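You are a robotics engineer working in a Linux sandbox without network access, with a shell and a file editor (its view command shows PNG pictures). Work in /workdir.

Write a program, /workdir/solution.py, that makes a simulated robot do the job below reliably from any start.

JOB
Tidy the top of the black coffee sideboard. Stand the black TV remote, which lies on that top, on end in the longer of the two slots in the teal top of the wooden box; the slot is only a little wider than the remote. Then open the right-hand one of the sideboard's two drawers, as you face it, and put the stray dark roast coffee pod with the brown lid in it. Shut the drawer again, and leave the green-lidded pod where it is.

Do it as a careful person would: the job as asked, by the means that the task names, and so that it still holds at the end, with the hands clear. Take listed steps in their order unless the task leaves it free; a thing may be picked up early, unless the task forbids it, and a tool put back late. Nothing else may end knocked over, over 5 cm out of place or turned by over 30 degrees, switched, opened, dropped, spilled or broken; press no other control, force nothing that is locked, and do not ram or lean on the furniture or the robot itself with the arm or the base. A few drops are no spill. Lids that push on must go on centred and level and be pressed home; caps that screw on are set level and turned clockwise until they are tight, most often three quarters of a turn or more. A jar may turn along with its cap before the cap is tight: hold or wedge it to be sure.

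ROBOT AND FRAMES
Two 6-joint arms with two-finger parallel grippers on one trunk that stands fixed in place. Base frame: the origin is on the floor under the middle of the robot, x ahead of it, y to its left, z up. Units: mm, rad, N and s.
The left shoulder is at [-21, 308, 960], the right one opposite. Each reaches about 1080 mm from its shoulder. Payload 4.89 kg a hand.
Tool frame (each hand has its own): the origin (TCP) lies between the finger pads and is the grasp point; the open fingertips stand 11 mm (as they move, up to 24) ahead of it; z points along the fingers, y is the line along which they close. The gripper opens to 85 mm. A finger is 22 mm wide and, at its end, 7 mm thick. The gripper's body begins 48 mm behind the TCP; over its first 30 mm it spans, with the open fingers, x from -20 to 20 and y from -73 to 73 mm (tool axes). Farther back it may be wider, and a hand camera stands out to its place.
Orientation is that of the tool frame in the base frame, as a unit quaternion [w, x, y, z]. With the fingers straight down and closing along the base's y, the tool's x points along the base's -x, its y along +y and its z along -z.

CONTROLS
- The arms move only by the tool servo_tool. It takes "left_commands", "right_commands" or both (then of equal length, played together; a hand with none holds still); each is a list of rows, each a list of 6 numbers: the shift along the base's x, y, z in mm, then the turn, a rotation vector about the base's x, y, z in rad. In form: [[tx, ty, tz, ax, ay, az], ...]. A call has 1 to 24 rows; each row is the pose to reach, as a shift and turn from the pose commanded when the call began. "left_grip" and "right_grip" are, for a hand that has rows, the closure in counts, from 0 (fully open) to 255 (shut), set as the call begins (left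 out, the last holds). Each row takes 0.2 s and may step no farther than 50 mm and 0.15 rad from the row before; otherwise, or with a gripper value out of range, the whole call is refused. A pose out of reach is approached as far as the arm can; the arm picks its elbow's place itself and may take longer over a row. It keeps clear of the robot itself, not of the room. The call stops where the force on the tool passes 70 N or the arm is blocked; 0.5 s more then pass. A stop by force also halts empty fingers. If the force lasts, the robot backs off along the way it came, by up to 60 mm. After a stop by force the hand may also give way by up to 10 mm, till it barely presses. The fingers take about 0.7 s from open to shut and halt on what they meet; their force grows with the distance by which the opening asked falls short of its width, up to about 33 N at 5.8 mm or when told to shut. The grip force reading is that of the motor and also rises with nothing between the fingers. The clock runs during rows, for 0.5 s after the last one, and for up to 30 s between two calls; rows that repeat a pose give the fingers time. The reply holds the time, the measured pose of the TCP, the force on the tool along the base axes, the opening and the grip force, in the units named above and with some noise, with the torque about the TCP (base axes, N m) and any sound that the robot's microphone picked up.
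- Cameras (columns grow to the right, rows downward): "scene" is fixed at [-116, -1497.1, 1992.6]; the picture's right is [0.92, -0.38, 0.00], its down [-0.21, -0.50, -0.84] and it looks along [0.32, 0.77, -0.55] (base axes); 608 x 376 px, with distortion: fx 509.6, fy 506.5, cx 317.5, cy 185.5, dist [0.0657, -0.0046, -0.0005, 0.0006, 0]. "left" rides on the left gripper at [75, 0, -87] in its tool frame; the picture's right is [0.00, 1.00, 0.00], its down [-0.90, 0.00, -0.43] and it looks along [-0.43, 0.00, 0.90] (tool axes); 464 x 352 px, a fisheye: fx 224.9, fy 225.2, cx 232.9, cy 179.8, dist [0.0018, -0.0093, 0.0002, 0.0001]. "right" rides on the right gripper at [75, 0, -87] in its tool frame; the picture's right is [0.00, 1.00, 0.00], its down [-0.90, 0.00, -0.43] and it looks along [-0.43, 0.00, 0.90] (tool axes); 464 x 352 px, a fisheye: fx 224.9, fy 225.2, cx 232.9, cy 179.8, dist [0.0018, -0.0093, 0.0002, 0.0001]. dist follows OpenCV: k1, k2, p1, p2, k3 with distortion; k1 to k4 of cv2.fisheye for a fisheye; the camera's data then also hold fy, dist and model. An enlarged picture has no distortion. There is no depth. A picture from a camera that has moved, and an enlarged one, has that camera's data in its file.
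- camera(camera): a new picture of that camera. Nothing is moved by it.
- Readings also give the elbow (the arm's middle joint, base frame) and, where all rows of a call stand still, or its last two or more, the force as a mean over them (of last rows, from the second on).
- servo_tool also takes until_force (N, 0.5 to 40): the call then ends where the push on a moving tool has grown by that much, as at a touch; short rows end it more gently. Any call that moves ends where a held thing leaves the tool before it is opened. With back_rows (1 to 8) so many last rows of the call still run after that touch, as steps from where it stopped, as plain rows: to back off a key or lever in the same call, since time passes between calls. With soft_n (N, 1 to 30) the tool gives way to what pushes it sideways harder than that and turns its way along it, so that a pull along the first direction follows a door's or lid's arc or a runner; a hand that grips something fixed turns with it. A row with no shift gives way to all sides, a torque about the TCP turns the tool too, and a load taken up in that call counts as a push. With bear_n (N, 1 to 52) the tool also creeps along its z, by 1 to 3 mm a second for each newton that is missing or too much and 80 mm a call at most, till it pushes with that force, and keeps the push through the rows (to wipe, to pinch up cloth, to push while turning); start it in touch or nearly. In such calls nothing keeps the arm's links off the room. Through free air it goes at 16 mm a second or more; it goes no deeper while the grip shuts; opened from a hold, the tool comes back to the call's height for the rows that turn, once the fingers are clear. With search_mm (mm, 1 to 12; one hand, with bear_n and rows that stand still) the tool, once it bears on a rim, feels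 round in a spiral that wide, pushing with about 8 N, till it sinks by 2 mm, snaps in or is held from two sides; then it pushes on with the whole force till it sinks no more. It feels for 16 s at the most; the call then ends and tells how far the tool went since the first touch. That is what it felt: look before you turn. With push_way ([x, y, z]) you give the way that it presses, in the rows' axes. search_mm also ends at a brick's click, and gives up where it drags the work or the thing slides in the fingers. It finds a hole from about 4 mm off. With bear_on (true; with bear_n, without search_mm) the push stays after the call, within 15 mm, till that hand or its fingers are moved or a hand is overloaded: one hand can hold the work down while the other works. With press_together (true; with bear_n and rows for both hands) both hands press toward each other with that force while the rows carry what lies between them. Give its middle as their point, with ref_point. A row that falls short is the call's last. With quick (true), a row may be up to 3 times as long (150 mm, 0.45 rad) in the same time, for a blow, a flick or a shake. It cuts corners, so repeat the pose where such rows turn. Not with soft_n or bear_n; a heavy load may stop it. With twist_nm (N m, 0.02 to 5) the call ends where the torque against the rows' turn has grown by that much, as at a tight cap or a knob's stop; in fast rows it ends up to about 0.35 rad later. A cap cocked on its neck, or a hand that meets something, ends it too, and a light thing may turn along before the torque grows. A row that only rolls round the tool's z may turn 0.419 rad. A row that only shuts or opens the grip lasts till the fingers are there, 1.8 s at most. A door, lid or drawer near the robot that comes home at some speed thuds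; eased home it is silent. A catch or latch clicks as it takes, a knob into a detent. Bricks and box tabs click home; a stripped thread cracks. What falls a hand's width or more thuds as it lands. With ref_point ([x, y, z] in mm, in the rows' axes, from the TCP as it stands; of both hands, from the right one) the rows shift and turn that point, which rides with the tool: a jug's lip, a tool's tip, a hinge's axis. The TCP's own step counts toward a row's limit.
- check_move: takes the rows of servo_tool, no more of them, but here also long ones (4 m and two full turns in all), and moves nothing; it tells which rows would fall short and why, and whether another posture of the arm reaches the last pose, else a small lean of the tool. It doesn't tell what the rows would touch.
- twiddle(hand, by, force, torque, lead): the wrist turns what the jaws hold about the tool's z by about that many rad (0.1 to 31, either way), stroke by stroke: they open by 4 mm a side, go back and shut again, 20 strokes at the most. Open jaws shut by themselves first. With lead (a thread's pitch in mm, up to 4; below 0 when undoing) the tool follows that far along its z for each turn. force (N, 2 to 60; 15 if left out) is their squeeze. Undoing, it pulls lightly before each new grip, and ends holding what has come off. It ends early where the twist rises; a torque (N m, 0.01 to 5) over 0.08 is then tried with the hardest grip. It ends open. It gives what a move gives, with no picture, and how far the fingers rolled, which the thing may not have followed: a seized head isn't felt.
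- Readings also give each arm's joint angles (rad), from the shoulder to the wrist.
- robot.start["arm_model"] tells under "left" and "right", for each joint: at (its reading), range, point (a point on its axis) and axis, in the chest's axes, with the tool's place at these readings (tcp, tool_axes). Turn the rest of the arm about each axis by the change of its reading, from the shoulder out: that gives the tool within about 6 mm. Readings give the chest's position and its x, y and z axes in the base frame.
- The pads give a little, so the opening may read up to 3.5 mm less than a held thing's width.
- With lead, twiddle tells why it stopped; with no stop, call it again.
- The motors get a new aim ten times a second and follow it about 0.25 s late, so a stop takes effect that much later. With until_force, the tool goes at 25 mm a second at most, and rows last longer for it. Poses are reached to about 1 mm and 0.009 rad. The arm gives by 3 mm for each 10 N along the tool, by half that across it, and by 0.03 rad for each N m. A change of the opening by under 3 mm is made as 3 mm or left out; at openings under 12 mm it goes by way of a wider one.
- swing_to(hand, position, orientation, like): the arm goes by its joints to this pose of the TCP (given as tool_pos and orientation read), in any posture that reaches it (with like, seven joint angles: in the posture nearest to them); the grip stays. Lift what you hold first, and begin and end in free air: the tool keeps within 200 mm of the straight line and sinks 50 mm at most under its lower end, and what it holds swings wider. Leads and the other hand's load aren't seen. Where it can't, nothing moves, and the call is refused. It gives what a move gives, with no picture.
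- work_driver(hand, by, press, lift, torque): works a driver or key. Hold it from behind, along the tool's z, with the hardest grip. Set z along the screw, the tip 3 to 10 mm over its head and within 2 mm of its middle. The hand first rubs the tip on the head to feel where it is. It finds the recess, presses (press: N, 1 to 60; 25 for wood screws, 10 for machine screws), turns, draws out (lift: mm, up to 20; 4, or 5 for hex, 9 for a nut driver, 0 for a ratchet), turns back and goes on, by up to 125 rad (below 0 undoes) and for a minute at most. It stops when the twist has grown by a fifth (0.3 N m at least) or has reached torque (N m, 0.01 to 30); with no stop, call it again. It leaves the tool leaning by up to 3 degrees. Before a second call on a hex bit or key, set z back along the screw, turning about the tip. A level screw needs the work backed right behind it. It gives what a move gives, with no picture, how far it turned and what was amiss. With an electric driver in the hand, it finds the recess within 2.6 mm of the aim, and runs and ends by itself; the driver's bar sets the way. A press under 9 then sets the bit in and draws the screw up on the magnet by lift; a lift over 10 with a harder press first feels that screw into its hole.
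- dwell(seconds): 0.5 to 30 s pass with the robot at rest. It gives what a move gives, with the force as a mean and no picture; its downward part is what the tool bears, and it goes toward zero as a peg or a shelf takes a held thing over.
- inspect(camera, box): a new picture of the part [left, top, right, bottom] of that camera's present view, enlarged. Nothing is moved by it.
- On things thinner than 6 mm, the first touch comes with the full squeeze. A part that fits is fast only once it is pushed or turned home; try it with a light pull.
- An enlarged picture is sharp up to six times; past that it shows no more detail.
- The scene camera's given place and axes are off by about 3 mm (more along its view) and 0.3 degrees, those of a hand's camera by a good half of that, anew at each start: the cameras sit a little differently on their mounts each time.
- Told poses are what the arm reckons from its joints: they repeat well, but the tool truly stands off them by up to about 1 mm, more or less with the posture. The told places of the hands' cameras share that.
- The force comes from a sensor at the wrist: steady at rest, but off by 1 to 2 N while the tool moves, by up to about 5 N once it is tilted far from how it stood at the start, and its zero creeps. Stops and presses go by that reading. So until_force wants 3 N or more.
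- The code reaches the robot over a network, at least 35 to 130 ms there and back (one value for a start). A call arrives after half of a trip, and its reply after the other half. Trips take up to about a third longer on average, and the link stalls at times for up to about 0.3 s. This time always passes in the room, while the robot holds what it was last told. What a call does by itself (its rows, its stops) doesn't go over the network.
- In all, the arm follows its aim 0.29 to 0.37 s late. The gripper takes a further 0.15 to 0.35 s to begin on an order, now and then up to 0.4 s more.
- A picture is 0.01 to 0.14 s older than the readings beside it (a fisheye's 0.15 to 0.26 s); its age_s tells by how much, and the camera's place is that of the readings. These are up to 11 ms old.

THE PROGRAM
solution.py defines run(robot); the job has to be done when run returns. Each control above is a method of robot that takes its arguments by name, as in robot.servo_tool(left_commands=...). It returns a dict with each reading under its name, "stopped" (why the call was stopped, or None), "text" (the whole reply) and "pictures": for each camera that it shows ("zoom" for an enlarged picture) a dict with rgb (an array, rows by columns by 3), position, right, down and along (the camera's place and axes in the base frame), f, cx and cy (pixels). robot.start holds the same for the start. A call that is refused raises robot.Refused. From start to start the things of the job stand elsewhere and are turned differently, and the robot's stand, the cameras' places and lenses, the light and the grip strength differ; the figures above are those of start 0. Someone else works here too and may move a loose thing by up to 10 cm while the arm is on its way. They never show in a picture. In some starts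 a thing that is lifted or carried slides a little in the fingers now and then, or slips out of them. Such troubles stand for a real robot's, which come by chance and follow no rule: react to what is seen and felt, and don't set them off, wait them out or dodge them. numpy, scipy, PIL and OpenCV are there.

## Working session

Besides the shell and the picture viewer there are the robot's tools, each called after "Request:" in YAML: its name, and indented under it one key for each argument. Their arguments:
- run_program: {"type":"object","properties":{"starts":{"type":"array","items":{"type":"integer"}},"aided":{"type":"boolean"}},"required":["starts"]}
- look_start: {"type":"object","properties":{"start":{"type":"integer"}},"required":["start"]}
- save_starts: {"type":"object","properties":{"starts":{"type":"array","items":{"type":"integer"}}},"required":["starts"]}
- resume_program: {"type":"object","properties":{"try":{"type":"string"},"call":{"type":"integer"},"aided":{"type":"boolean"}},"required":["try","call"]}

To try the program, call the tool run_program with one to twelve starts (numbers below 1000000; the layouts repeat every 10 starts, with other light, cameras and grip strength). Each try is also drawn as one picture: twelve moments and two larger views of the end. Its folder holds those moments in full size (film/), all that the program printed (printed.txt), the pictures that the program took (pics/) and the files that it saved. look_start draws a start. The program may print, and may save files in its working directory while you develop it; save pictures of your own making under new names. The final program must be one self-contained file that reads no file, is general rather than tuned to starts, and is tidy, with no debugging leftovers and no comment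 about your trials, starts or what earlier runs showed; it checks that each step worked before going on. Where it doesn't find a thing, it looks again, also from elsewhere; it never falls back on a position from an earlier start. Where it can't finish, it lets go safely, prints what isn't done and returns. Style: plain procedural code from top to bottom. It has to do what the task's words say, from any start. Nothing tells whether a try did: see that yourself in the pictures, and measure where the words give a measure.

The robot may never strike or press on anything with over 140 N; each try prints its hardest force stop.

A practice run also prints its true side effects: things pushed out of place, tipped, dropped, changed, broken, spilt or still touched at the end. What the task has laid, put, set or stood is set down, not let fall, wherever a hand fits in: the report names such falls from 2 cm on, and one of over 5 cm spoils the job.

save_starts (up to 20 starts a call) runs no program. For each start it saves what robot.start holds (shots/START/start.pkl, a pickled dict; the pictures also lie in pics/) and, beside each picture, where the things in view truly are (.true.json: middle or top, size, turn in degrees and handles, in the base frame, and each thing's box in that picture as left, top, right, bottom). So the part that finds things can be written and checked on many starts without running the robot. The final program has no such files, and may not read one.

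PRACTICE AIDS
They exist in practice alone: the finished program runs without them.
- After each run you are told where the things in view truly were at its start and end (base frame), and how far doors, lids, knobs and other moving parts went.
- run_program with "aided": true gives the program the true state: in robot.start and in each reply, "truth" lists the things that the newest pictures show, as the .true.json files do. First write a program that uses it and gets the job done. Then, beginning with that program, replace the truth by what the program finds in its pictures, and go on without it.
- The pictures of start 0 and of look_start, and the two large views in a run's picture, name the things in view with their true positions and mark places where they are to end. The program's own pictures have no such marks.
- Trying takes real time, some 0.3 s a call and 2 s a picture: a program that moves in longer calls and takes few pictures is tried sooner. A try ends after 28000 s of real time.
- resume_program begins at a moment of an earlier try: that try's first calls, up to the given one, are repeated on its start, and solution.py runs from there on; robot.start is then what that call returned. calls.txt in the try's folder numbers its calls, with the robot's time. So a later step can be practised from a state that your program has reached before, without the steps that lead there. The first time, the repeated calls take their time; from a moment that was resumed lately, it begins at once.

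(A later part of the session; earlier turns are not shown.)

Request:
run_program:
  starts: [20,21,22,23,24,25,26,27,28,29]
  aided: true

```text
start 20: the program ran to its end; ended at 169 s after 104 calls; force stops 0; side effects: none; picture: runs/012_start20/film.png
truly, at the start (base frame, mm): tv remote middle [861.0, -319.0, 928.0], turned -23.0 degrees; coffee pod drawer middle [645.0, -120.0, 802.0], slid to 0.0 (shut 0.0, open 288.0); dark roast coffee pod middle [534.0, -159.0, 941.0], turned -82.0 degrees; cup size dial middle [575.0, -72.0, 1137.0], turned to 0.0 degrees (shut 0.0, open 100.0); brew button middle [588.0, 15.0, 1114.0], slid to -0.0 (shut 0.0, open 2.0); brewer lid middle [683.0, -30.0, 1200.0], turned to -0.0 degrees (shut 0.0, open 80.0); shape sorter middle [630.0, -310.0, 958.0], turned 90.0 degrees; pod coffee brewer middle [710.0, 32.0, 1050.0], turned -90.0 degrees; brewer water tank middle [765.0, 115.0, 1042.0], turned -90.0 degrees; frother button middle [570.0, 310.0, 941.0], slid to -0.0 (shut 0.0, open 2.0)
truly, at the end (base frame, mm): tv remote middle [632.0, -262.0, 1012.0], turned 91.0 degrees; coffee pod drawer middle [645.0, -120.0, 802.0], slid to -0.0 (shut 0.0, open 288.0); dark roast coffee pod middle [571.0, -88.0, 792.0], turned -23.0 degrees; volume down button middle [622.0, -262.0, 1027.0], slid to -0.0 (shut 0.0, open 2.0); brew button middle [588.0, 15.0, 1114.0], slid to -0.0 (shut 0.0, open 2.0); volume up button middle [622.0, -262.0, 997.0], slid to -0.0 (shut 0.0, open 2.0); shape sorter middle [630.0, -310.0, 958.0], turned 90.0 degrees; frother button middle [570.0, 310.0, 941.0], slid to -0.0 (shut 0.0, open 2.0); brewer lid middle [683.0, -30.0, 1200.0], turned to -0.0 degrees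 (shut 0.0, open 80.0); milk frother base middle [630.0, 310.0, 943.0], turned -90.0 degrees; brewer water tank middle [765.0, 115.0, 1042.0], turned -90.0 degrees; decaf coffee pod middle [570.0, 470.0, 941.0], turned -90.0 degrees; pod coffee brewer middle [710.0, 32.0, 1050.0], turned -90.0 degrees
truly, parts that move: coffee pod drawer slides from 0 (shut) to 288 (open) mm: 0 at the start, 0 to 200.9 on the way, -0 at the end; cup size dial turns from 0 (shut) to 100 (open) degrees: 0 at the start, 0 to 0 on the way, 0 at the end; brew button slides from 0 (shut) to 2 (open) mm: -0 at the start, -0 to -0 on the way, -0 at the end; brewer lid turns from 0 (shut) to 80 (open) degrees: -0 at the start, -0 to -0 on the way, -0 at the end; frother button slides from 0 (shut) to 2 (open) mm: -0 at the start, -0 to -0 on the way, -0 at the end; volume down button slides from 0 (shut) to 2 (open) mm: -0 at the start, -0 to -0 on the way, -0 at the end; volume up button slides from 0 (shut) to 2 (open) mm: -0 at the start, -0 to -0 on the way, -0 at the end; remote power button slides from 0 (shut) to 2 (open) mm: -0 at the start, -0 to -0 on the way, -0 at the end

start 21: the program ran to its end; ended at 172 s after 104 calls; force stops 0; side effects: none; picture: runs/012_start21/film.png
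truly, at the start (base frame, mm): tv remote middle [820.0, -315.0, 928.0], turned -132.0 degrees; coffee pod drawer middle [645.0, -120.0, 802.0], slid to 0.0 (shut 0.0, open 288.0); dark roast coffee pod middle [550.0, -157.0, 941.0], turned 59.0 degrees; brew button middle [588.0, 15.0, 1114.0], slid to -0.0 (shut 0.0, open 2.0); cup size dial middle [575.0, -72.0, 1137.0], turned to 0.0 degrees (shut 0.0, open 100.0); brewer lid middle [683.0, -30.0, 1200.0], turned to -0.0 degrees (shut 0.0, open 80.0); shape sorter middle [630.0, -310.0, 958.0], turned 90.0 degrees; pod coffee brewer middle [710.0, 32.0, 1050.0], turned -90.0 degrees; frother button middle [570.0, 310.0, 941.0], slid to -0.0 (shut 0.0, open 2.0); brewer water tank middle [765.0, 115.0, 1042.0], turned -90.0 degrees
truly, at the end (base frame, mm): tv remote middle [627.0, -262.0, 1012.0], turned -90.0 degrees; coffee pod drawer middle [645.0, -120.0, 802.0], slid to 0.0 (shut 0.0, open 288.0); dark roast coffee pod middle [572.0, -155.0, 792.0], turned 119.0 degrees; remote power button middle [617.0, -262.0, 1067.0], slid to -0.0 (shut 0.0, open 2.0); volume up button middle [617.0, -262.0, 1027.0], slid to -0.0 (shut 0.0, open 2.0); cup size dial middle [575.0, -72.0, 1137.0], turned to 0.0 degrees (shut 0.0, open 100.0); volume down button middle [617.0, -262.0, 997.0], slid to -0.0 (shut 0.0, open 2.0); brew button middle [588.0, 15.0, 1114.0], slid to -0.0 (shut 0.0, open 2.0); shape sorter middle [630.0, -310.0, 958.0], turned 90.0 degrees; frother button middle [570.0, 310.0, 941.0], slid to -0.0 (shut 0.0, open 2.0); brewer lid middle [683.0, -30.0, 1200.0], turned to -0.0 degrees (shut 0.0, open 80.0); milk frother base middle [630.0, 310.0, 943.0], turned -90.0 degrees; brewer water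 tank middle [765.0, 115.0, 1042.0], turned -90.0 degrees; decaf coffee pod middle [570.0, 470.0, 941.0], turned -90.0 degrees; pod coffee brewer middle [710.0, 32.0, 1050.0], turned -90.0 degrees
truly, parts that move: coffee pod drawer slides from 0 (shut) to 288 (open) mm: 0 at the start, 0 to 199 on the way, 0 at the end; brew button slides from 0 (shut) to 2 (open) mm: -0 at the start, -0 to -0 on the way, -0 at the end; cup size dial turns from 0 (shut) to 100 (open) degrees: 0 at the start, 0 to 0 on the way, 0 at the end; brewer lid turns from 0 (shut) to 80 (open) degrees: -0 at the start, -0 to -0 on the way, -0 at the end; frother button slides from 0 (shut) to 2 (open) mm: -0 at the start, -0 to -0 on the way, -0 at the end; volume down button slides from 0 (shut) to 2 (open) mm: -0 at the start, -0 to -0 on the way, -0 at the end; volume up button slides from 0 (shut) to 2 (open) mm: -0 at the start, -0 to -0 on the way, -0 at the end; remote power button slides from 0 (shut) to 2 (open) mm: -0 at the start, -0 to -0 on the way, -0 at the end

start 22: the program ran to its end; ended at 176 s after 105 calls; force stops 0; side effects: none; picture: runs/012_start22/film.png
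truly, at the start (base frame, mm): tv remote middle [848.0, -202.0, 928.0], turned 109.0 degrees; coffee pod drawer middle [645.0, -120.0, 802.0], slid to 0.0 (shut 0.0, open 288.0); dark roast coffee pod middle [547.0, -162.0, 941.0], turned 154.0 degrees; brew button middle [588.0, 15.0, 1114.0], slid to -0.0 (shut 0.0, open 2.0); cup size dial middle [575.0, -72.0, 1137.0], turned to 0.0 degrees (shut 0.0, open 100.0); shape sorter middle [630.0, -310.0, 958.0], turned 90.0 degrees; brewer lid middle [683.0, -30.0, 1200.0], turned to -0.0 degrees (shut 0.0, open 80.0); pod coffee brewer middle [710.0, 32.0, 1050.0], turned -90.0 degrees; brewer water tank middle [765.0, 115.0, 1042.0], turned -90.0 degrees; frother button middle [570.0, 310.0, 941.0], slid to -0.0 (shut 0.0, open 2.0); milk frother base middle [630.0, 310.0, 943.0], turned -90.0 degrees; remote power button middle [796.0, -220.0, 938.0], slid to -0.0 (shut 0.0, open 2.0); volume up button middle [834.0, -207.0, 938.0], slid to -0.0 (shut 0.0, open 2.0); volume down button middle [862.0, -197.0, 938.0], slid to -0.0 (shut 0.0, open 2.0); tea drawer middle [645.0, 300.0, 802.0], slid to 0.0 (shut 0.0, open 288.0)
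truly, at the end (base frame, mm): tv remote middle [630.0, -264.0, 1012.0], turned -90.0 degrees; coffee pod drawer middle [645.0, -120.0, 802.0], slid to -0.0 (shut 0.0, open 288.0); dark roast coffee pod middle [577.0, -91.0, 792.0], turned -146.0 degrees; remote power button middle [621.0, -264.0, 1067.0], slid to -0.0 (shut 0.0, open 2.0); volume up button middle [621.0, -264.0, 1027.0], slid to -0.0 (shut 0.0, open 2.0); cup size dial middle [575.0, -72.0, 1137.0], turned to 0.0 degrees (shut 0.0, open 100.0); brew button middle [588.0, 15.0, 1114.0], slid to -0.0 (shut 0.0, open 2.0); volume down button middle [621.0, -264.0, 997.0], slid to -0.0 (shut 0.0, open 2.0); shape sorter middle [630.0, -310.0, 958.0], turned 90.0 degrees; frother button middle [570.0, 310.0, 941.0], slid to -0.0 (shut 0.0, open 2.0); brewer lid middle [683.0, -30.0, 1200.0], turned to -0.0 degrees (shut 0.0, open 80.0); milk frother base middle [630.0, 310.0, 943.0], turned -90.0 degrees; brewer water tank middle [765.0, 115.0, 1042.0], turned -90.0 degrees; decaf coffee pod middle [570.0, 470.0, 941.0], turned -90.0 degrees; pod coffee brewer middle [710.0, 32.0, 1050.0], turned -90.0 degrees
truly, parts that move: coffee pod drawer slides from 0 (shut) to 288 (open) mm: 0 at the start, 0 to 199.1 on the way, -0 at the end; brew button slides from 0 (shut) to 2 (open) mm: -0 at the start, -0 to -0 on the way, -0 at the end; cup size dial turns from 0 (shut) to 100 (open) degrees: 0 at the start, 0 to 0 on the way, 0 at the end; brewer lid turns from 0 (shut) to 80 (open) degrees: -0 at the start, -0 to -0 on the way, -0 at the end; frother button slides from 0 (shut) to 2 (open) mm: -0 at the start, -0 to -0 on the way, -0 at the end; remote power button slides from 0 (shut) to 2 (open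) mm: -0 at the start, -0 to -0 on the way, -0 at the end; volume up button slides from 0 (shut) to 2 (open) mm: -0 at the start, -0 to -0 on the way, -0 at the end; volume down button slides from 0 (shut) to 2 (open) mm: -0 at the start, -0 to -0 on the way, -0 at the end

start 23: the program ran to its end; ended at 166 s after 104 calls; force stops 0; side effects: none; picture: runs/012_start23/film.png
truly, at the start (base frame, mm): tv remote middle [831.0, -317.0, 928.0], turned -176.0 degrees; coffee pod drawer middle [645.0, -120.0, 802.0], slid to 0.0 (shut 0.0, open 288.0); dark roast coffee pod middle [550.0, -200.0, 941.0], turned -90.0 degrees; cup size dial middle [575.0, -72.0, 1137.0], turned to 0.0 degrees (shut 0.0, open 100.0); brew button middle [588.0, 15.0, 1114.0], slid to -0.0 (shut 0.0, open 2.0); brewer lid middle [683.0, -30.0, 1200.0], turned to -0.0 degrees (shut 0.0, open 80.0); pod coffee brewer middle [710.0, 32.0, 1050.0], turned -90.0 degrees; brewer water tank middle [765.0, 115.0, 1042.0], turned -90.0 degrees; shape sorter middle [630.0, -310.0, 958.0], turned 90.0 degrees; frother button middle [570.0, 310.0, 941.0], slid to -0.0 (shut 0.0, open 2.0); milk frother base middle [630.0, 310.0, 943.0], turned -90.0 degrees
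truly, at the end (base frame, mm): tv remote middle [627.0, -263.0, 1012.0], turned -89.0 degrees; coffee pod drawer middle [645.0, -120.0, 802.0], slid to -0.0 (shut 0.0, open 288.0); dark roast coffee pod middle [572.0, -88.0, 792.0], turned -32.0 degrees; remote power button middle [617.0, -264.0, 1067.0], slid to -0.0 (shut 0.0, open 2.0); volume up button middle [617.0, -264.0, 1027.0], slid to -0.0 (shut 0.0, open 2.0); cup size dial middle [575.0, -72.0, 1137.0], turned to 0.0 degrees (shut 0.0, open 100.0); volume down button middle [617.0, -264.0, 997.0], slid to -0.0 (shut 0.0, open 2.0); brew button middle [588.0, 15.0, 1114.0], slid to -0.0 (shut 0.0, open 2.0); shape sorter middle [630.0, -310.0, 958.0], turned 90.0 degrees; frother button middle [570.0, 310.0, 941.0], slid to -0.0 (shut 0.0, open 2.0); brewer lid middle [683.0, -30.0, 1200.0], turned to -0.0 degrees (shut 0.0, open 80.0); milk frother base middle [630.0, 310.0, 943.0], turned -90.0 degrees; brewer water tank middle [765.0, 115.0, 1042.0], turned -90.0 degrees; decaf coffee pod middle [570.0, 470.0, 941.0], turned -90.0 degrees; pod coffee brewer middle [710.0, 32.0, 1050.0], turned -90.0 degrees
truly, parts that move: coffee pod drawer slides from 0 (shut) to 288 (open) mm: 0 at the start, 0 to 200.9 on the way, -0 at the end; cup size dial turns from 0 (shut) to 100 (open) degrees: 0 at the start, 0 to 0 on the way, 0 at the end; brew button slides from 0 (shut) to 2 (open) mm: -0 at the start, -0 to -0 on the way, -0 at the end; brewer lid turns from 0 (shut) to 80 (open) degrees: -0 at the start, -0 to -0 on the way, -0 at the end; frother button slides from 0 (shut) to 2 (open) mm: -0 at the start, -0 to -0 on the way, -0 at the end; volume down button slides from 0 (shut) to 2 (open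) mm: -0 at the start, -0 to -0 on the way, -0 at the end; volume up button slides from 0 (shut) to 2 (open) mm: -0 at the start, -0 to -0 on the way, -0 at the end; remote power button slides from 0 (shut) to 2 (open) mm: -0 at the start, -0 to -0 on the way, -0 at the end

start 24: the program ran to its end; ended at 173 s after 105 calls; force stops 0; side effects: none; picture: runs/012_start24/film.png
truly, at the start (base frame, mm): tv remote middle [804.0, -231.0, 928.0], turned 133.0 degrees; coffee pod drawer middle [645.0, -120.0, 802.0], slid to 0.0 (shut 0.0, open 288.0); dark roast coffee pod middle [565.0, -161.0, 941.0], turned 59.0 degrees; brew button middle [588.0, 15.0, 1114.0], slid to -0.0 (shut 0.0, open 2.0); cup size dial middle [575.0, -72.0, 1137.0], turned to 0.0 degrees (shut 0.0, open 100.0); brewer lid middle [683.0, -30.0, 1200.0], turned to -0.0 degrees (shut 0.0, open 80.0); shape sorter middle [630.0, -310.0, 958.0], turned 90.0 degrees; pod coffee brewer middle [710.0, 32.0, 1050.0], turned -90.0 degrees; frother button middle [570.0, 310.0, 941.0], slid to -0.0 (shut 0.0, open 2.0); brewer water tank middle [765.0, 115.0, 1042.0], turned -90.0 degrees; remote power button middle [764.0, -268.0, 938.0], slid to -0.0 (shut 0.0, open 2.0)
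truly, at the end (base frame, mm): tv remote middle [630.0, -263.0, 1012.0], turned -90.0 degrees; coffee pod drawer middle [645.0, -120.0, 802.0], slid to 0.0 (shut 0.0, open 288.0); dark roast coffee pod middle [566.0, -156.0, 792.0], turned 144.0 degrees; remote power button middle [620.0, -263.0, 1067.0], slid to -0.0 (shut 0.0, open 2.0); volume up button middle [620.0, -263.0, 1027.0], slid to -0.0 (shut 0.0, open 2.0); cup size dial middle [575.0, -72.0, 1137.0], turned to 0.0 degrees (shut 0.0, open 100.0); brew button middle [588.0, 15.0, 1114.0], slid to -0.0 (shut 0.0, open 2.0); volume down button middle [620.0, -263.0, 997.0], slid to -0.0 (shut 0.0, open 2.0); shape sorter middle [630.0, -310.0, 958.0], turned 90.0 degrees; frother button middle [570.0, 310.0, 941.0], slid to -0.0 (shut 0.0, open 2.0); brewer lid middle [683.0, -30.0, 1200.0], turned to -0.0 degrees (shut 0.0, open 80.0); milk frother base middle [630.0, 310.0, 943.0], turned -90.0 degrees; brewer water tank middle [765.0, 115.0, 1042.0], turned -90.0 degrees; decaf coffee pod middle [570.0, 470.0, 941.0], turned -90.0 degrees; pod coffee brewer middle [710.0, 32.0, 1050.0], turned -90.0 degrees
truly, parts that move: coffee pod drawer slides from 0 (shut) to 288 (open) mm: 0 at the start, 0 to 202.2 on the way, 0 at the end; brew button slides from 0 (shut) to 2 (open) mm: -0 at the start, -0 to -0 on the way, -0 at the end; cup size dial turns from 0 (shut) to 100 (open) degrees: 0 at the start, 0 to 0 on the way, 0 at the end; brewer lid turns from 0 (shut) to 80 (open) degrees: -0 at the start, -0 to -0 on the way, -0 at the end; frother button slides from 0 (shut) to 2 (open) mm: -0 at the start, -0 to -0 on the way, -0 at the end; remote power button slides from 0 (shut) to 2 (open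) mm: -0 at the start, -0 to -0 on the way, -0 at the end; volume up button slides from 0 (shut) to 2 (open) mm: -0 at the start, -0 to -0 on the way, -0 at the end; volume down button slides from 0 (shut) to 2 (open) mm: -0 at the start, -0 to -0 on the way, -0 at the end

start 25: the program ran to its end; ended at 167 s after 105 calls; force stops 0; side effects: none; picture: runs/012_start25/film.png
truly, at the start (base frame, mm): tv remote middle [799.0, -231.0, 928.0], turned 54.0 degrees; long sorter hole top [630.0, -261.0, 926.0], turned 90.0 degrees; coffee pod drawer middle [645.0, -120.0, 802.0], slid to 0.0 (shut 0.0, open 288.0); dark roast coffee pod middle [550.0, -200.0, 941.0], turned -90.0 degrees; brew button middle [588.0, 15.0, 1114.0], slid to -0.0 (shut 0.0, open 2.0); cup size dial middle [575.0, -72.0, 1137.0], turned to 0.0 degrees (shut 0.0, open 100.0); brewer lid middle [683.0, -30.0, 1200.0], turned to -0.0 degrees (shut 0.0, open 80.0); shape sorter middle [630.0, -310.0, 958.0], turned 90.0 degrees; pod coffee brewer middle [710.0, 32.0, 1050.0], turned -90.0 degrees; frother button middle [570.0, 310.0, 941.0], slid to -0.0 (shut 0.0, open 2.0); brewer water tank middle [765.0, 115.0, 1042.0], turned -90.0 degrees; milk frother base middle [630.0, 310.0, 943.0], turned -90.0 degrees
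truly, at the end (base frame, mm): tv remote middle [634.0, -260.0, 1012.0], turned -90.0 degrees; coffee pod drawer middle [645.0, -120.0, 802.0], slid to -0.0 (shut 0.0, open 288.0); dark roast coffee pod middle [573.0, -86.0, 792.0], turned -31.0 degrees; remote power button middle [624.0, -260.0, 1067.0], slid to -0.0 (shut 0.0, open 2.0); volume up button middle [624.0, -260.0, 1027.0], slid to -0.0 (shut 0.0, open 2.0); cup size dial middle [575.0, -72.0, 1137.0], turned to 0.0 degrees (shut 0.0, open 100.0); brew button middle [588.0, 15.0, 1114.0], slid to -0.0 (shut 0.0, open 2.0); volume down button middle [624.0, -260.0, 997.0], slid to -0.0 (shut 0.0, open 2.0); shape sorter middle [630.0, -310.0, 958.0], turned 90.0 degrees; frother button middle [570.0, 310.0, 941.0], slid to -0.0 (shut 0.0, open 2.0); brewer lid middle [683.0, -30.0, 1200.0], turned to -0.0 degrees (shut 0.0, open 80.0); milk frother base middle [630.0, 310.0, 943.0], turned -90.0 degrees; brewer water tank middle [765.0, 115.0, 1042.0], turned -90.0 degrees; decaf coffee pod middle [570.0, 470.0, 941.0], turned -90.0 degrees; pod coffee brewer middle [710.0, 32.0, 1050.0], turned -90.0 degrees
truly, parts that move: coffee pod drawer slides from 0 (shut) to 288 (open) mm: 0 at the start, 0 to 198.8 on the way, -0 at the end; brew button slides from 0 (shut) to 2 (open) mm: -0 at the start, -0 to -0 on the way, -0 at the end; cup size dial turns from 0 (shut) to 100 (open) degrees: 0 at the start, 0 to 0 on the way, 0 at the end; brewer lid turns from 0 (shut) to 80 (open) degrees: -0 at the start, -0 to -0 on the way, -0 at the end; frother button slides from 0 (shut) to 2 (open) mm: -0 at the start, -0 to -0 on the way, -0 at the end; remote power button slides from 0 (shut) to 2 (open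) mm: -0 at the start, -0 to -0 on the way, -0 at the end; volume up button slides from 0 (shut) to 2 (open) mm: -0 at the start, -0 to -0 on the way, -0 at the end; volume down button slides from 0 (shut) to 2 (open) mm: -0 at the start, -0 to -0 on the way, -0 at the end

start 26: the program ran to its end; ended at 164 s after 103 calls; force stops 0; side effects: none; picture: runs/012_start26/film.png
truly, at the start (base frame, mm): tv remote middle [823.0, -243.0, 928.0], turned -70.0 degrees; coffee pod drawer middle [645.0, -120.0, 802.0], slid to 0.0 (shut 0.0, open 288.0); dark roast coffee pod middle [572.0, -165.0, 941.0], turned -117.0 degrees; brew button middle [588.0, 15.0, 1114.0], slid to -0.0 (shut 0.0, open 2.0); cup size dial middle [575.0, -72.0, 1137.0], turned to 0.0 degrees (shut 0.0, open 100.0); brewer lid middle [683.0, -30.0, 1200.0], turned to -0.0 degrees (shut 0.0, open 80.0); shape sorter middle [630.0, -310.0, 958.0], turned 90.0 degrees; pod coffee brewer middle [710.0, 32.0, 1050.0], turned -90.0 degrees; frother button middle [570.0, 310.0, 941.0], slid to -0.0 (shut 0.0, open 2.0); brewer water tank middle [765.0, 115.0, 1042.0], turned -90.0 degrees
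truly, at the end (base frame, mm): tv remote middle [629.0, -260.0, 1012.0], turned -88.0 degrees; coffee pod drawer middle [645.0, -120.0, 802.0], slid to -0.0 (shut 0.0, open 288.0); dark roast coffee pod middle [572.0, -89.0, 792.0], turned -41.0 degrees; remote power button middle [619.0, -260.0, 1067.0], slid to -0.0 (shut 0.0, open 2.0); volume up button middle [619.0, -260.0, 1027.0], slid to -0.0 (shut 0.0, open 2.0); cup size dial middle [575.0, -72.0, 1137.0], turned to 0.0 degrees (shut 0.0, open 100.0); brew button middle [588.0, 15.0, 1114.0], slid to -0.0 (shut 0.0, open 2.0); volume down button middle [619.0, -260.0, 997.0], slid to -0.0 (shut 0.0, open 2.0); shape sorter middle [630.0, -310.0, 958.0], turned 90.0 degrees; frother button middle [570.0, 310.0, 941.0], slid to -0.0 (shut 0.0, open 2.0); brewer lid middle [683.0, -30.0, 1200.0], turned to -0.0 degrees (shut 0.0, open 80.0); milk frother base middle [630.0, 310.0, 943.0], turned -90.0 degrees; brewer water tank middle [765.0, 115.0, 1042.0], turned -90.0 degrees; decaf coffee pod middle [570.0, 470.0, 941.0], turned -90.0 degrees; pod coffee brewer middle [710.0, 32.0, 1050.0], turned -90.0 degrees
truly, parts that move: coffee pod drawer slides from 0 (shut) to 288 (open) mm: 0 at the start, 0 to 200.6 on the way, -0 at the end; brew button slides from 0 (shut) to 2 (open) mm: -0 at the start, -0 to -0 on the way, -0 at the end; cup size dial turns from 0 (shut) to 100 (open) degrees: 0 at the start, 0 to 0 on the way, 0 at the end; brewer lid turns from 0 (shut) to 80 (open) degrees: -0 at the start, -0 to -0 on the way, -0 at the end; frother button slides from 0 (shut) to 2 (open) mm: -0 at the start, -0 to -0 on the way, -0 at the end; volume down button slides from 0 (shut) to 2 (open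) mm: -0 at the start, -0 to -0 on the way, -0 at the end; volume up button slides from 0 (shut) to 2 (open) mm: -0 at the start, -0 to -0 on the way, -0 at the end; remote power button slides from 0 (shut) to 2 (open) mm: -0 at the start, -0 to -0 on the way, -0 at the end
51 stand the it slipped out of the fingers

start 27: the program ran to its end; ended at 167 s after 104 calls; force stops 0; side effects: none; picture: runs/012_start27/film.png
truly, at the start (base frame, mm): tv remote middle [808.0, -303.0, 928.0], turned 27.0 degrees; coffee pod drawer middle [645.0, -120.0, 802.0], slid to 0.0 (shut 0.0, open 288.0); dark roast coffee pod middle [526.0, -173.0, 941.0], turned -89.0 degrees; brew button middle [588.0, 15.0, 1114.0], slid to -0.0 (shut 0.0, open 2.0); cup size dial middle [575.0, -72.0, 1137.0], turned to 0.0 degrees (shut 0.0, open 100.0); brewer lid middle [683.0, -30.0, 1200.0], turned to -0.0 degrees (shut 0.0, open 80.0); pod coffee brewer middle [710.0, 32.0, 1050.0], turned -90.0 degrees; shape sorter middle [630.0, -310.0, 958.0], turned 90.0 degrees; brewer water tank middle [765.0, 115.0, 1042.0], turned -90.0 degrees; frother button middle [570.0, 310.0, 941.0], slid to -0.0 (shut 0.0, open 2.0); milk frother base middle [630.0, 310.0, 943.0], turned -90.0 degrees; remote power button middle [783.0, -254.0, 938.0], slid to -0.0 (shut 0.0, open 2.0); volume up button middle [801.0, -290.0, 938.0], slid to -0.0 (shut 0.0, open 2.0); volume down button middle [815.0, -316.0, 938.0], slid to -0.0 (shut 0.0, open 2.0)
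truly, at the end (base frame, mm): tv remote middle [626.0, -262.0, 1012.0], turned -90.0 degrees; coffee pod drawer middle [645.0, -120.0, 802.0], slid to -0.0 (shut 0.0, open 288.0); dark roast coffee pod middle [577.0, -87.0, 792.0], turned -98.0 degrees; remote power button middle [617.0, -262.0, 1067.0], slid to -0.0 (shut 0.0, open 2.0); volume up button middle [617.0, -262.0, 1027.0], slid to -0.0 (shut 0.0, open 2.0); cup size dial middle [575.0, -72.0, 1137.0], turned to 0.0 degrees (shut 0.0, open 100.0); volume down button middle [617.0, -262.0, 997.0], slid to -0.0 (shut 0.0, open 2.0); brew button middle [588.0, 15.0, 1114.0], slid to -0.0 (shut 0.0, open 2.0); shape sorter middle [630.0, -310.0, 958.0], turned 90.0 degrees; frother button middle [570.0, 310.0, 941.0], slid to -0.0 (shut 0.0, open 2.0); brewer lid middle [683.0, -30.0, 1200.0], turned to -0.0 degrees (shut 0.0, open 80.0); milk frother base middle [630.0, 310.0, 943.0], turned -90.0 degrees; brewer water tank middle [765.0, 115.0, 1042.0], turned -90.0 degrees; decaf coffee pod middle [570.0, 470.0, 941.0], turned -90.0 degrees; pod coffee brewer middle [710.0, 32.0, 1050.0], turned -90.0 degrees
truly, parts that move: coffee pod drawer slides from 0 (shut) to 288 (open) mm: 0 at the start, 0 to 200.1 on the way, -0 at the end; brew button slides from 0 (shut) to 2 (open) mm: -0 at the start, -0 to -0 on the way, -0 at the end; cup size dial turns from 0 (shut) to 100 (open) degrees: 0 at the start, 0 to 0 on the way, 0 at the end; brewer lid turns from 0 (shut) to 80 (open) degrees: -0 at the start, -0 to -0 on the way, -0 at the end; frother button slides from 0 (shut) to 2 (open) mm: -0 at the start, -0 to -0 on the way, -0 at the end; remote power button slides from 0 (shut) to 2 (open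) mm: -0 at the start, -0 to -0 on the way, -0 at the end; volume up button slides from 0 (shut) to 2 (open) mm: -0 at the start, -0 to -0 on the way, -0 at the end; volume down button slides from 0 (shut) to 2 (open) mm: -0 at the start, -0 to -0 on the way, -0 at the end

start 28: the program ran to its end; ended at 170 s after 105 calls; force stops 0; side effects: none; picture: runs/012_start28/film.png
truly, at the start (base frame, mm): tv remote middle [845.0, -256.0, 928.0], turned 60.0 degrees; coffee pod drawer middle [645.0, -120.0, 802.0], slid to 0.0 (shut 0.0, open 288.0); dark roast coffee pod middle [579.0, -150.0, 941.0], turned 95.0 degrees; cup size dial middle [575.0, -72.0, 1137.0], turned to 0.0 degrees (shut 0.0, open 100.0); brew button middle [588.0, 15.0, 1114.0], slid to -0.0 (shut 0.0, open 2.0); shape sorter middle [630.0, -310.0, 958.0], turned 90.0 degrees; brewer lid middle [683.0, -30.0, 1200.0], turned to -0.0 degrees (shut 0.0, open 80.0); pod coffee brewer middle [710.0, 32.0, 1050.0], turned -90.0 degrees; remote power button middle [797.0, -228.0, 938.0], slid to -0.0 (shut 0.0, open 2.0); brewer water tank middle [765.0, 115.0, 1042.0], turned -90.0 degrees; volume up button middle [832.0, -248.0, 938.0], slid to -0.0 (shut 0.0, open 2.0); frother button middle [570.0, 310.0, 941.0], slid to -0.0 (shut 0.0, open 2.0)
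truly, at the end (base frame, mm): tv remote middle [626.0, -263.0, 1012.0], turned -90.0 degrees; coffee pod drawer middle [645.0, -120.0, 802.0], slid to 0.0 (shut 0.0, open 288.0); dark roast coffee pod middle [574.0, -87.0, 792.0], turned 179.0 degrees; remote power button middle [617.0, -263.0, 1067.0], slid to -0.0 (shut 0.0, open 2.0); volume up button middle [617.0, -263.0, 1027.0], slid to -0.0 (shut 0.0, open 2.0); cup size dial middle [575.0, -72.0, 1137.0], turned to 0.0 degrees (shut 0.0, open 100.0); volume down button middle [617.0, -263.0, 997.0], slid to -0.0 (shut 0.0, open 2.0); brew button middle [588.0, 15.0, 1114.0], slid to -0.0 (shut 0.0, open 2.0); shape sorter middle [630.0, -310.0, 958.0], turned 90.0 degrees; frother button middle [570.0, 310.0, 941.0], slid to -0.0 (shut 0.0, open 2.0); brewer lid middle [683.0, -30.0, 1200.0], turned to -0.0 degrees (shut 0.0, open 80.0); milk frother base middle [630.0, 310.0, 943.0], turned -90.0 degrees; brewer water tank middle [765.0, 115.0, 1042.0], turned -90.0 degrees; decaf coffee pod middle [570.0, 470.0, 941.0], turned -90.0 degrees; pod coffee brewer middle [710.0, 32.0, 1050.0], turned -90.0 degrees
truly, parts that move: coffee pod drawer slides from 0 (shut) to 288 (open) mm: 0 at the start, 0 to 199.2 on the way, 0 at the end; cup size dial turns from 0 (shut) to 100 (open) degrees: 0 at the start, 0 to 0 on the way, 0 at the end; brew button slides from 0 (shut) to 2 (open) mm: -0 at the start, -0 to -0 on the way, -0 at the end; brewer lid turns from 0 (shut) to 80 (open) degrees: -0 at the start, -0 to -0 on the way, -0 at the end; remote power button slides from 0 (shut) to 2 (open) mm: -0 at the start, -0 to -0 on the way, -0 at the end; volume up button slides from 0 (shut) to 2 (open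) mm: -0 at the start, -0 to -0 on the way, -0 at the end; frother button slides from 0 (shut) to 2 (open) mm: -0 at the start, -0 to -0 on the way, -0 at the end; volume down button slides from 0 (shut) to 2 (open) mm: -0 at the start, -0 to -0 on the way, -0 at the end

start 29: the program ran to its end; ended at 166 s after 104 calls; force stops 0; side effects: none; picture: runs/012_start29/film.png
truly, at the start (base frame, mm): tv remote middle [824.0, -239.0, 928.0], turned -12.0 degrees; coffee pod drawer middle [645.0, -120.0, 802.0], slid to 0.0 (shut 0.0, open 288.0); dark roast coffee pod middle [535.0, -159.0, 941.0], turned 43.0 degrees; cup size dial middle [575.0, -72.0, 1137.0], turned to 0.0 degrees (shut 0.0, open 100.0); brew button middle [588.0, 15.0, 1114.0], slid to -0.0 (shut 0.0, open 2.0); brewer lid middle [683.0, -30.0, 1200.0], turned to -0.0 degrees (shut 0.0, open 80.0); shape sorter middle [630.0, -310.0, 958.0], turned 90.0 degrees; pod coffee brewer middle [710.0, 32.0, 1050.0], turned -90.0 degrees; brewer water tank middle [765.0, 115.0, 1042.0], turned -90.0 degrees; frother button middle [570.0, 310.0, 941.0], slid to -0.0 (shut 0.0, open 2.0)
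truly, at the end (base frame, mm): tv remote middle [626.0, -264.0, 1012.0], turned -90.0 degrees; coffee pod drawer middle [645.0, -120.0, 802.0], slid to -0.0 (shut 0.0, open 288.0); dark roast coffee pod middle [572.0, -90.0, 792.0], turned 33.0 degrees; remote power button middle [617.0, -264.0, 1067.0], slid to -0.0 (shut 0.0, open 2.0); volume up button middle [617.0, -264.0, 1027.0], slid to -0.0 (shut 0.0, open 2.0); cup size dial middle [575.0, -72.0, 1137.0], turned to 0.0 degrees (shut 0.0, open 100.0); volume down button middle [617.0, -264.0, 997.0], slid to -0.0 (shut 0.0, open 2.0); brew button middle [588.0, 15.0, 1114.0], slid to -0.0 (shut 0.0, open 2.0); shape sorter middle [630.0, -310.0, 958.0], turned 90.0 degrees; frother button middle [570.0, 310.0, 941.0], slid to -0.0 (shut 0.0, open 2.0); brewer lid middle [683.0, -30.0, 1200.0], turned to -0.0 degrees (shut 0.0, open 80.0); milk frother base middle [630.0, 310.0, 943.0], turned -90.0 degrees; brewer water tank middle [765.0, 115.0, 1042.0], turned -90.0 degrees; decaf coffee pod middle [570.0, 470.0, 941.0], turned -90.0 degrees; pod coffee brewer middle [710.0, 32.0, 1050.0], turned -90.0 degrees
truly, parts that move: coffee pod drawer slides from 0 (shut) to 288 (open) mm: 0 at the start, 0 to 200.3 on the way, -0 at the end; cup size dial turns from 0 (shut) to 100 (open) degrees: 0 at the start, 0 to 0 on the way, 0 at the end; brew button slides from 0 (shut) to 2 (open) mm: -0 at the start, -0 to -0 on the way, -0 at the end; brewer lid turns from 0 (shut) to 80 (open) degrees: -0 at the start, -0 to -0 on the way, -0 at the end; frother button slides from 0 (shut) to 2 (open) mm: -0 at the start, -0 to -0 on the way, -0 at the end; volume down button slides from 0 (shut) to 2 (open)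 mm: -0 at the start, -0 to -0 on the way, -0 at the end; volume up button slides from 0 (shut) to 2 (open) mm: -0 at the start, -0 to -0 on the way, -0 at the end; remote power button slides from 0 (shut) to 2 (open) mm: -0 at the start, -0 to -0 on the way, -0 at the end
```

```bash
cd /workdir && cat runs/012_start26/out.txt | head -80; ls runs/012_start26; cat build.sh
```

```text
STEP the whole job
4 look0 search<find_box<survey [430, -280, 1180, 0, 0] R[823, -243, 928]/-70/0 P[572, -165, 941]/-117/0 D0
8 look1 search<measure_box<g [698, -312, 1138, 0, 0] R[823, -243, 928]/-70/0 P[572, -165, 941]/-117/0 D0
      measure_box ([629.4, -263.5, 999.2], -0.2)
13 look2 search<survey<logged [380, -71, 1020, 15, 25] R[823, -243, 928]/-70/0 P[572, -165, 941]/-117/0 D0
      place_sideboard ([483.1, -122.3, 817.2], 0.3)
16 look3 search<find_knob<g [453, -122, 914, 0, 35] R[823, -243, 928]/-70/0 P[572, -165, 941]/-117/0 D0
      find_knob ([480.8, -121.7, 817.2], 2.3)
      place_sideboard ([480.8, -121.7, 817.2], 0.3)
19 look4 search<find_pod<g [511, -191, 1127, 0, 0] R[823, -243, 928]/-70/0 P[572, -165, 941]/-117/0 D0
      find_pod ([572.1, -166.5, 922.2], True)
STEP stand the remote in the slot
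22 look5 search<measure_box<g [700, -312, 1139, 0, 0] R[823, -243, 928]/-70/0 P[572, -165, 941]/-117/0 D0
      measure_box ([629.2, -263.7, 999.5], -0.2)
26 look6 search<find_remote<pick_remote [779, -265, 1135, 0, 0] R[823, -243, 928]/-70/0 P[572, -165, 941]/-117/0 D0
      grip (70.0, 70.4, 0.1)
31 look7 hover_over<g<pick_remote [856, -233, 1036, 20, 1] R[823, -243, 928]/-70/0 P[572, -165, 941]/-117/0 D0
33 look8 hover_over<g<pick_remote [856, -233, 976, 20, 1] R[823, -243, 928]/-70/0 P[572, -165, 941]/-117/0 D0
      hover_over ([823.0, -244.6, 932.7], [856.0, -232.4, 947.6, 20.2, -0.5], 'clear', 20.6)
35   servo close_on {'until_force': 8} off [0.2, -0.1, 0.1, 0.3, 0.0] F [-0.1, -0.3, 0.9] w 70.4  []
      grip (30, 46.0, 23.9)
38 look9 measure_hold<g<pick_remote [856, -232, 948, 21, 0] R[823, -244, 929]/-70/0 P[572, -165, 941]/-117/0 D0
      measure_hold ([119.5, 0.0, 16.8], -0.5, '')
42 look10 measure_hold<g<pick_remote [826, -264, 968, 0, 0] R[791, -263, 948]/-90/0 P[572, -165, 941]/-117/0 D0
      measure_hold ([119.4, 0.0, 16.9], -0.5, '')
47 look11 measure_hold<g<lower_into_slot [612, -264, 1152, 0, 89] R[633, -263, 1113]/-90/91 P[572, -165, 941]/-117/0 D0
      measure_hold ([122.0, 0.0, 23.9], -3.1, '')
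51   servo set_down {'until_force': 6} off [-0.6, 0.0, 45.1, -0.2, 0.4] F [-1.9, -1.9, 2.8] w 29.9 stopped in row 9 (right hand): the force []
TROUBLE Trouble('it slipped out of the fingers')
      grip (70.0, 70.0, 0.1)
STEP stand the remote in the slot
61 look12 remote_stands<g<stand_remote [564, -263, 1189, 0, 0] R[629, -260, 1012]/-88/90 P[572, -165, 941]/-117/0 D0
64 look13 remote_stands<g<stand_remote [764, -264, 1189, 0, 0] R[629, -260, 1012]/-88/90 P[572, -165, 941]/-117/0 D0
      remote_stands True
STEP open the right-hand drawer
      grip (70.0, 70.0, 0.0)
71 look14 search<find_knob<g [451, -122, 915, 0, 35] R[629, -260, 1012]/-88/90 P[572, -165, 941]/-117/0 D0
      find_knob ([480.9, -121.8, 817.2], -0.1)
76   servo close_on {'until_force': 8} off [-0.1, -0.4, -0.1, 0.0, 0.2] F [-1.1, -1.0, 1.1] w 70.0  []
      grip (15, 29.7, 24.0)
82   servo slide_drawer {'soft_n': 6} off [3.8, 2.6, -0.1, -1.0, 0.6] F [10.3, 3.4, 1.0] w 29.7  []
      grip (70.0, 70.8, 0.0)
89 look15 search<find_knob<g [250, -122, 915, 0, 35] R[629, -260, 1012]/-88/90 P[572, -165, 941]/-117/0 D201
      find_knob ([281.1, -121.5, 817.2], 199.6)
STEP put the pod in the drawer
92 look16 search<stow_pod<logged [421, -122, 1007, 0, 0] R[629, -260, 1012]/-88/90 P[572, -165, 941]/-117/0 D201
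95 look17 search<find_pod<g [511, -191, 1128, 0, 0] R[629, -260, 1012]/-88/90 P[572, -165, 941]/-117/0 D201
      find_pod ([572.8, -167.0, 922.2], True)
      grip (70.0, 70.8, 0.0)
101 look18 hover_over<g<stow_pod [572, -167, 1057, 90, 10] R[629, -260, 1012]/-88/90 P[572, -165, 941]/-117/0 D201
103 look19 hover_over<g<stow_pod [574, -166, 997, 90, 10] R[629, -260, 1012]/-88/90 P[572, -165, 941]/-117/0 D201
      hover_over ([572.9, -166.0, 922.2], [572.9, -166.0, 967.2, 90.0, 10.0], 'clear', 13.9)
105   servo close_on {'until_force': 8} off [0.1, 0.0, 0.2, -0.1, -0.1] F [-0.7, -0.8, -0.1] w 70.8  []
      grip (42.0, 48.0, 18.7)
118   servo set_down {'until_force': 6} off [0.3, 0.2, -0.4, 0.3, -0.0] F [0.1, -0.8, -0.1] w 48.0  []
122   servo set_down {'until_force': 4} off [0.4, 0.1, 15.7, 0.2, -0.1] F [0.1, -0.5, 0.5] w 48.0 stopped in row 17 (right hand): the forc []
123   servo set_down {'until_force': 4} off [0.4, 0.1, 15.7, 0.3, -0.0] F [0.3, -0.3, 0.1] w 48.0 stopped in row 3 (right hand): the force []
      set_down 0.7
      grip (70.0, 70.4, 0.0)
133 look20 search<pod_in_drawer<g [421, -122, 1007, 0, 0] R[629, -260, 1012]/-88/90 P[371, -89, 792]/-41/0 D201
      pod_in_drawer True
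STEP shut the drawer
      grip (70.0, 70.4, 0.0)
137 look21 search<find_knob<g [251, -123, 915, 0, 35] R[629, -260, 1012]/-88/90 P[371, -89, 792]/-41/0 D201
      find_knob ([280.8, -121.6, 817.2], 199.9)
142   servo close_on {'until_force': 8} off [0.0, 0.2, -0.0, -0.1, -0.2] F [-1.1, -1.0, 1.0] w 70.4  []
      grip (15, 29.7, 23.7)
148   servo slide_drawer {'soft_n': 6} off [-3.6, 1.6, 0.7, 0.6, -0.1] F [-12.3, 1.5, 1.2] w 29.7  []
155   servo slide_drawer {'until_force': 15} off [-8.0, 1.3, 0.2, -0.2, -0.3] F [-1.0, -0.2, 0.8] w 29.7 stopped in row 8 (right hand): the force []
      grip (70.0, 70.4, 0.1)
161 look22 search<find_knob<g [458, -122, 914, 0, 35] R[629, -260, 1012]/-88/90 P[572, -89, 792]/-41/0 D-0
      find_knob ([480.0, -121.9, 817.2], 0.8)
STEP take the hand clear
calls.txt
film
film.png
log.pkl
out.txt
pics
printed.txt
solution.py
#!/bin/bash
# build.sh [extra parts]
cd /workdir
cat src/a_head.py src/b_math.py src/c_vision.py src/d_motion.py src/e_steps.py > final.py
cp final.py vis.py
cat final.py "$@" > solution.py
python3 -m py_compile solution.py && wc -l final.py
```

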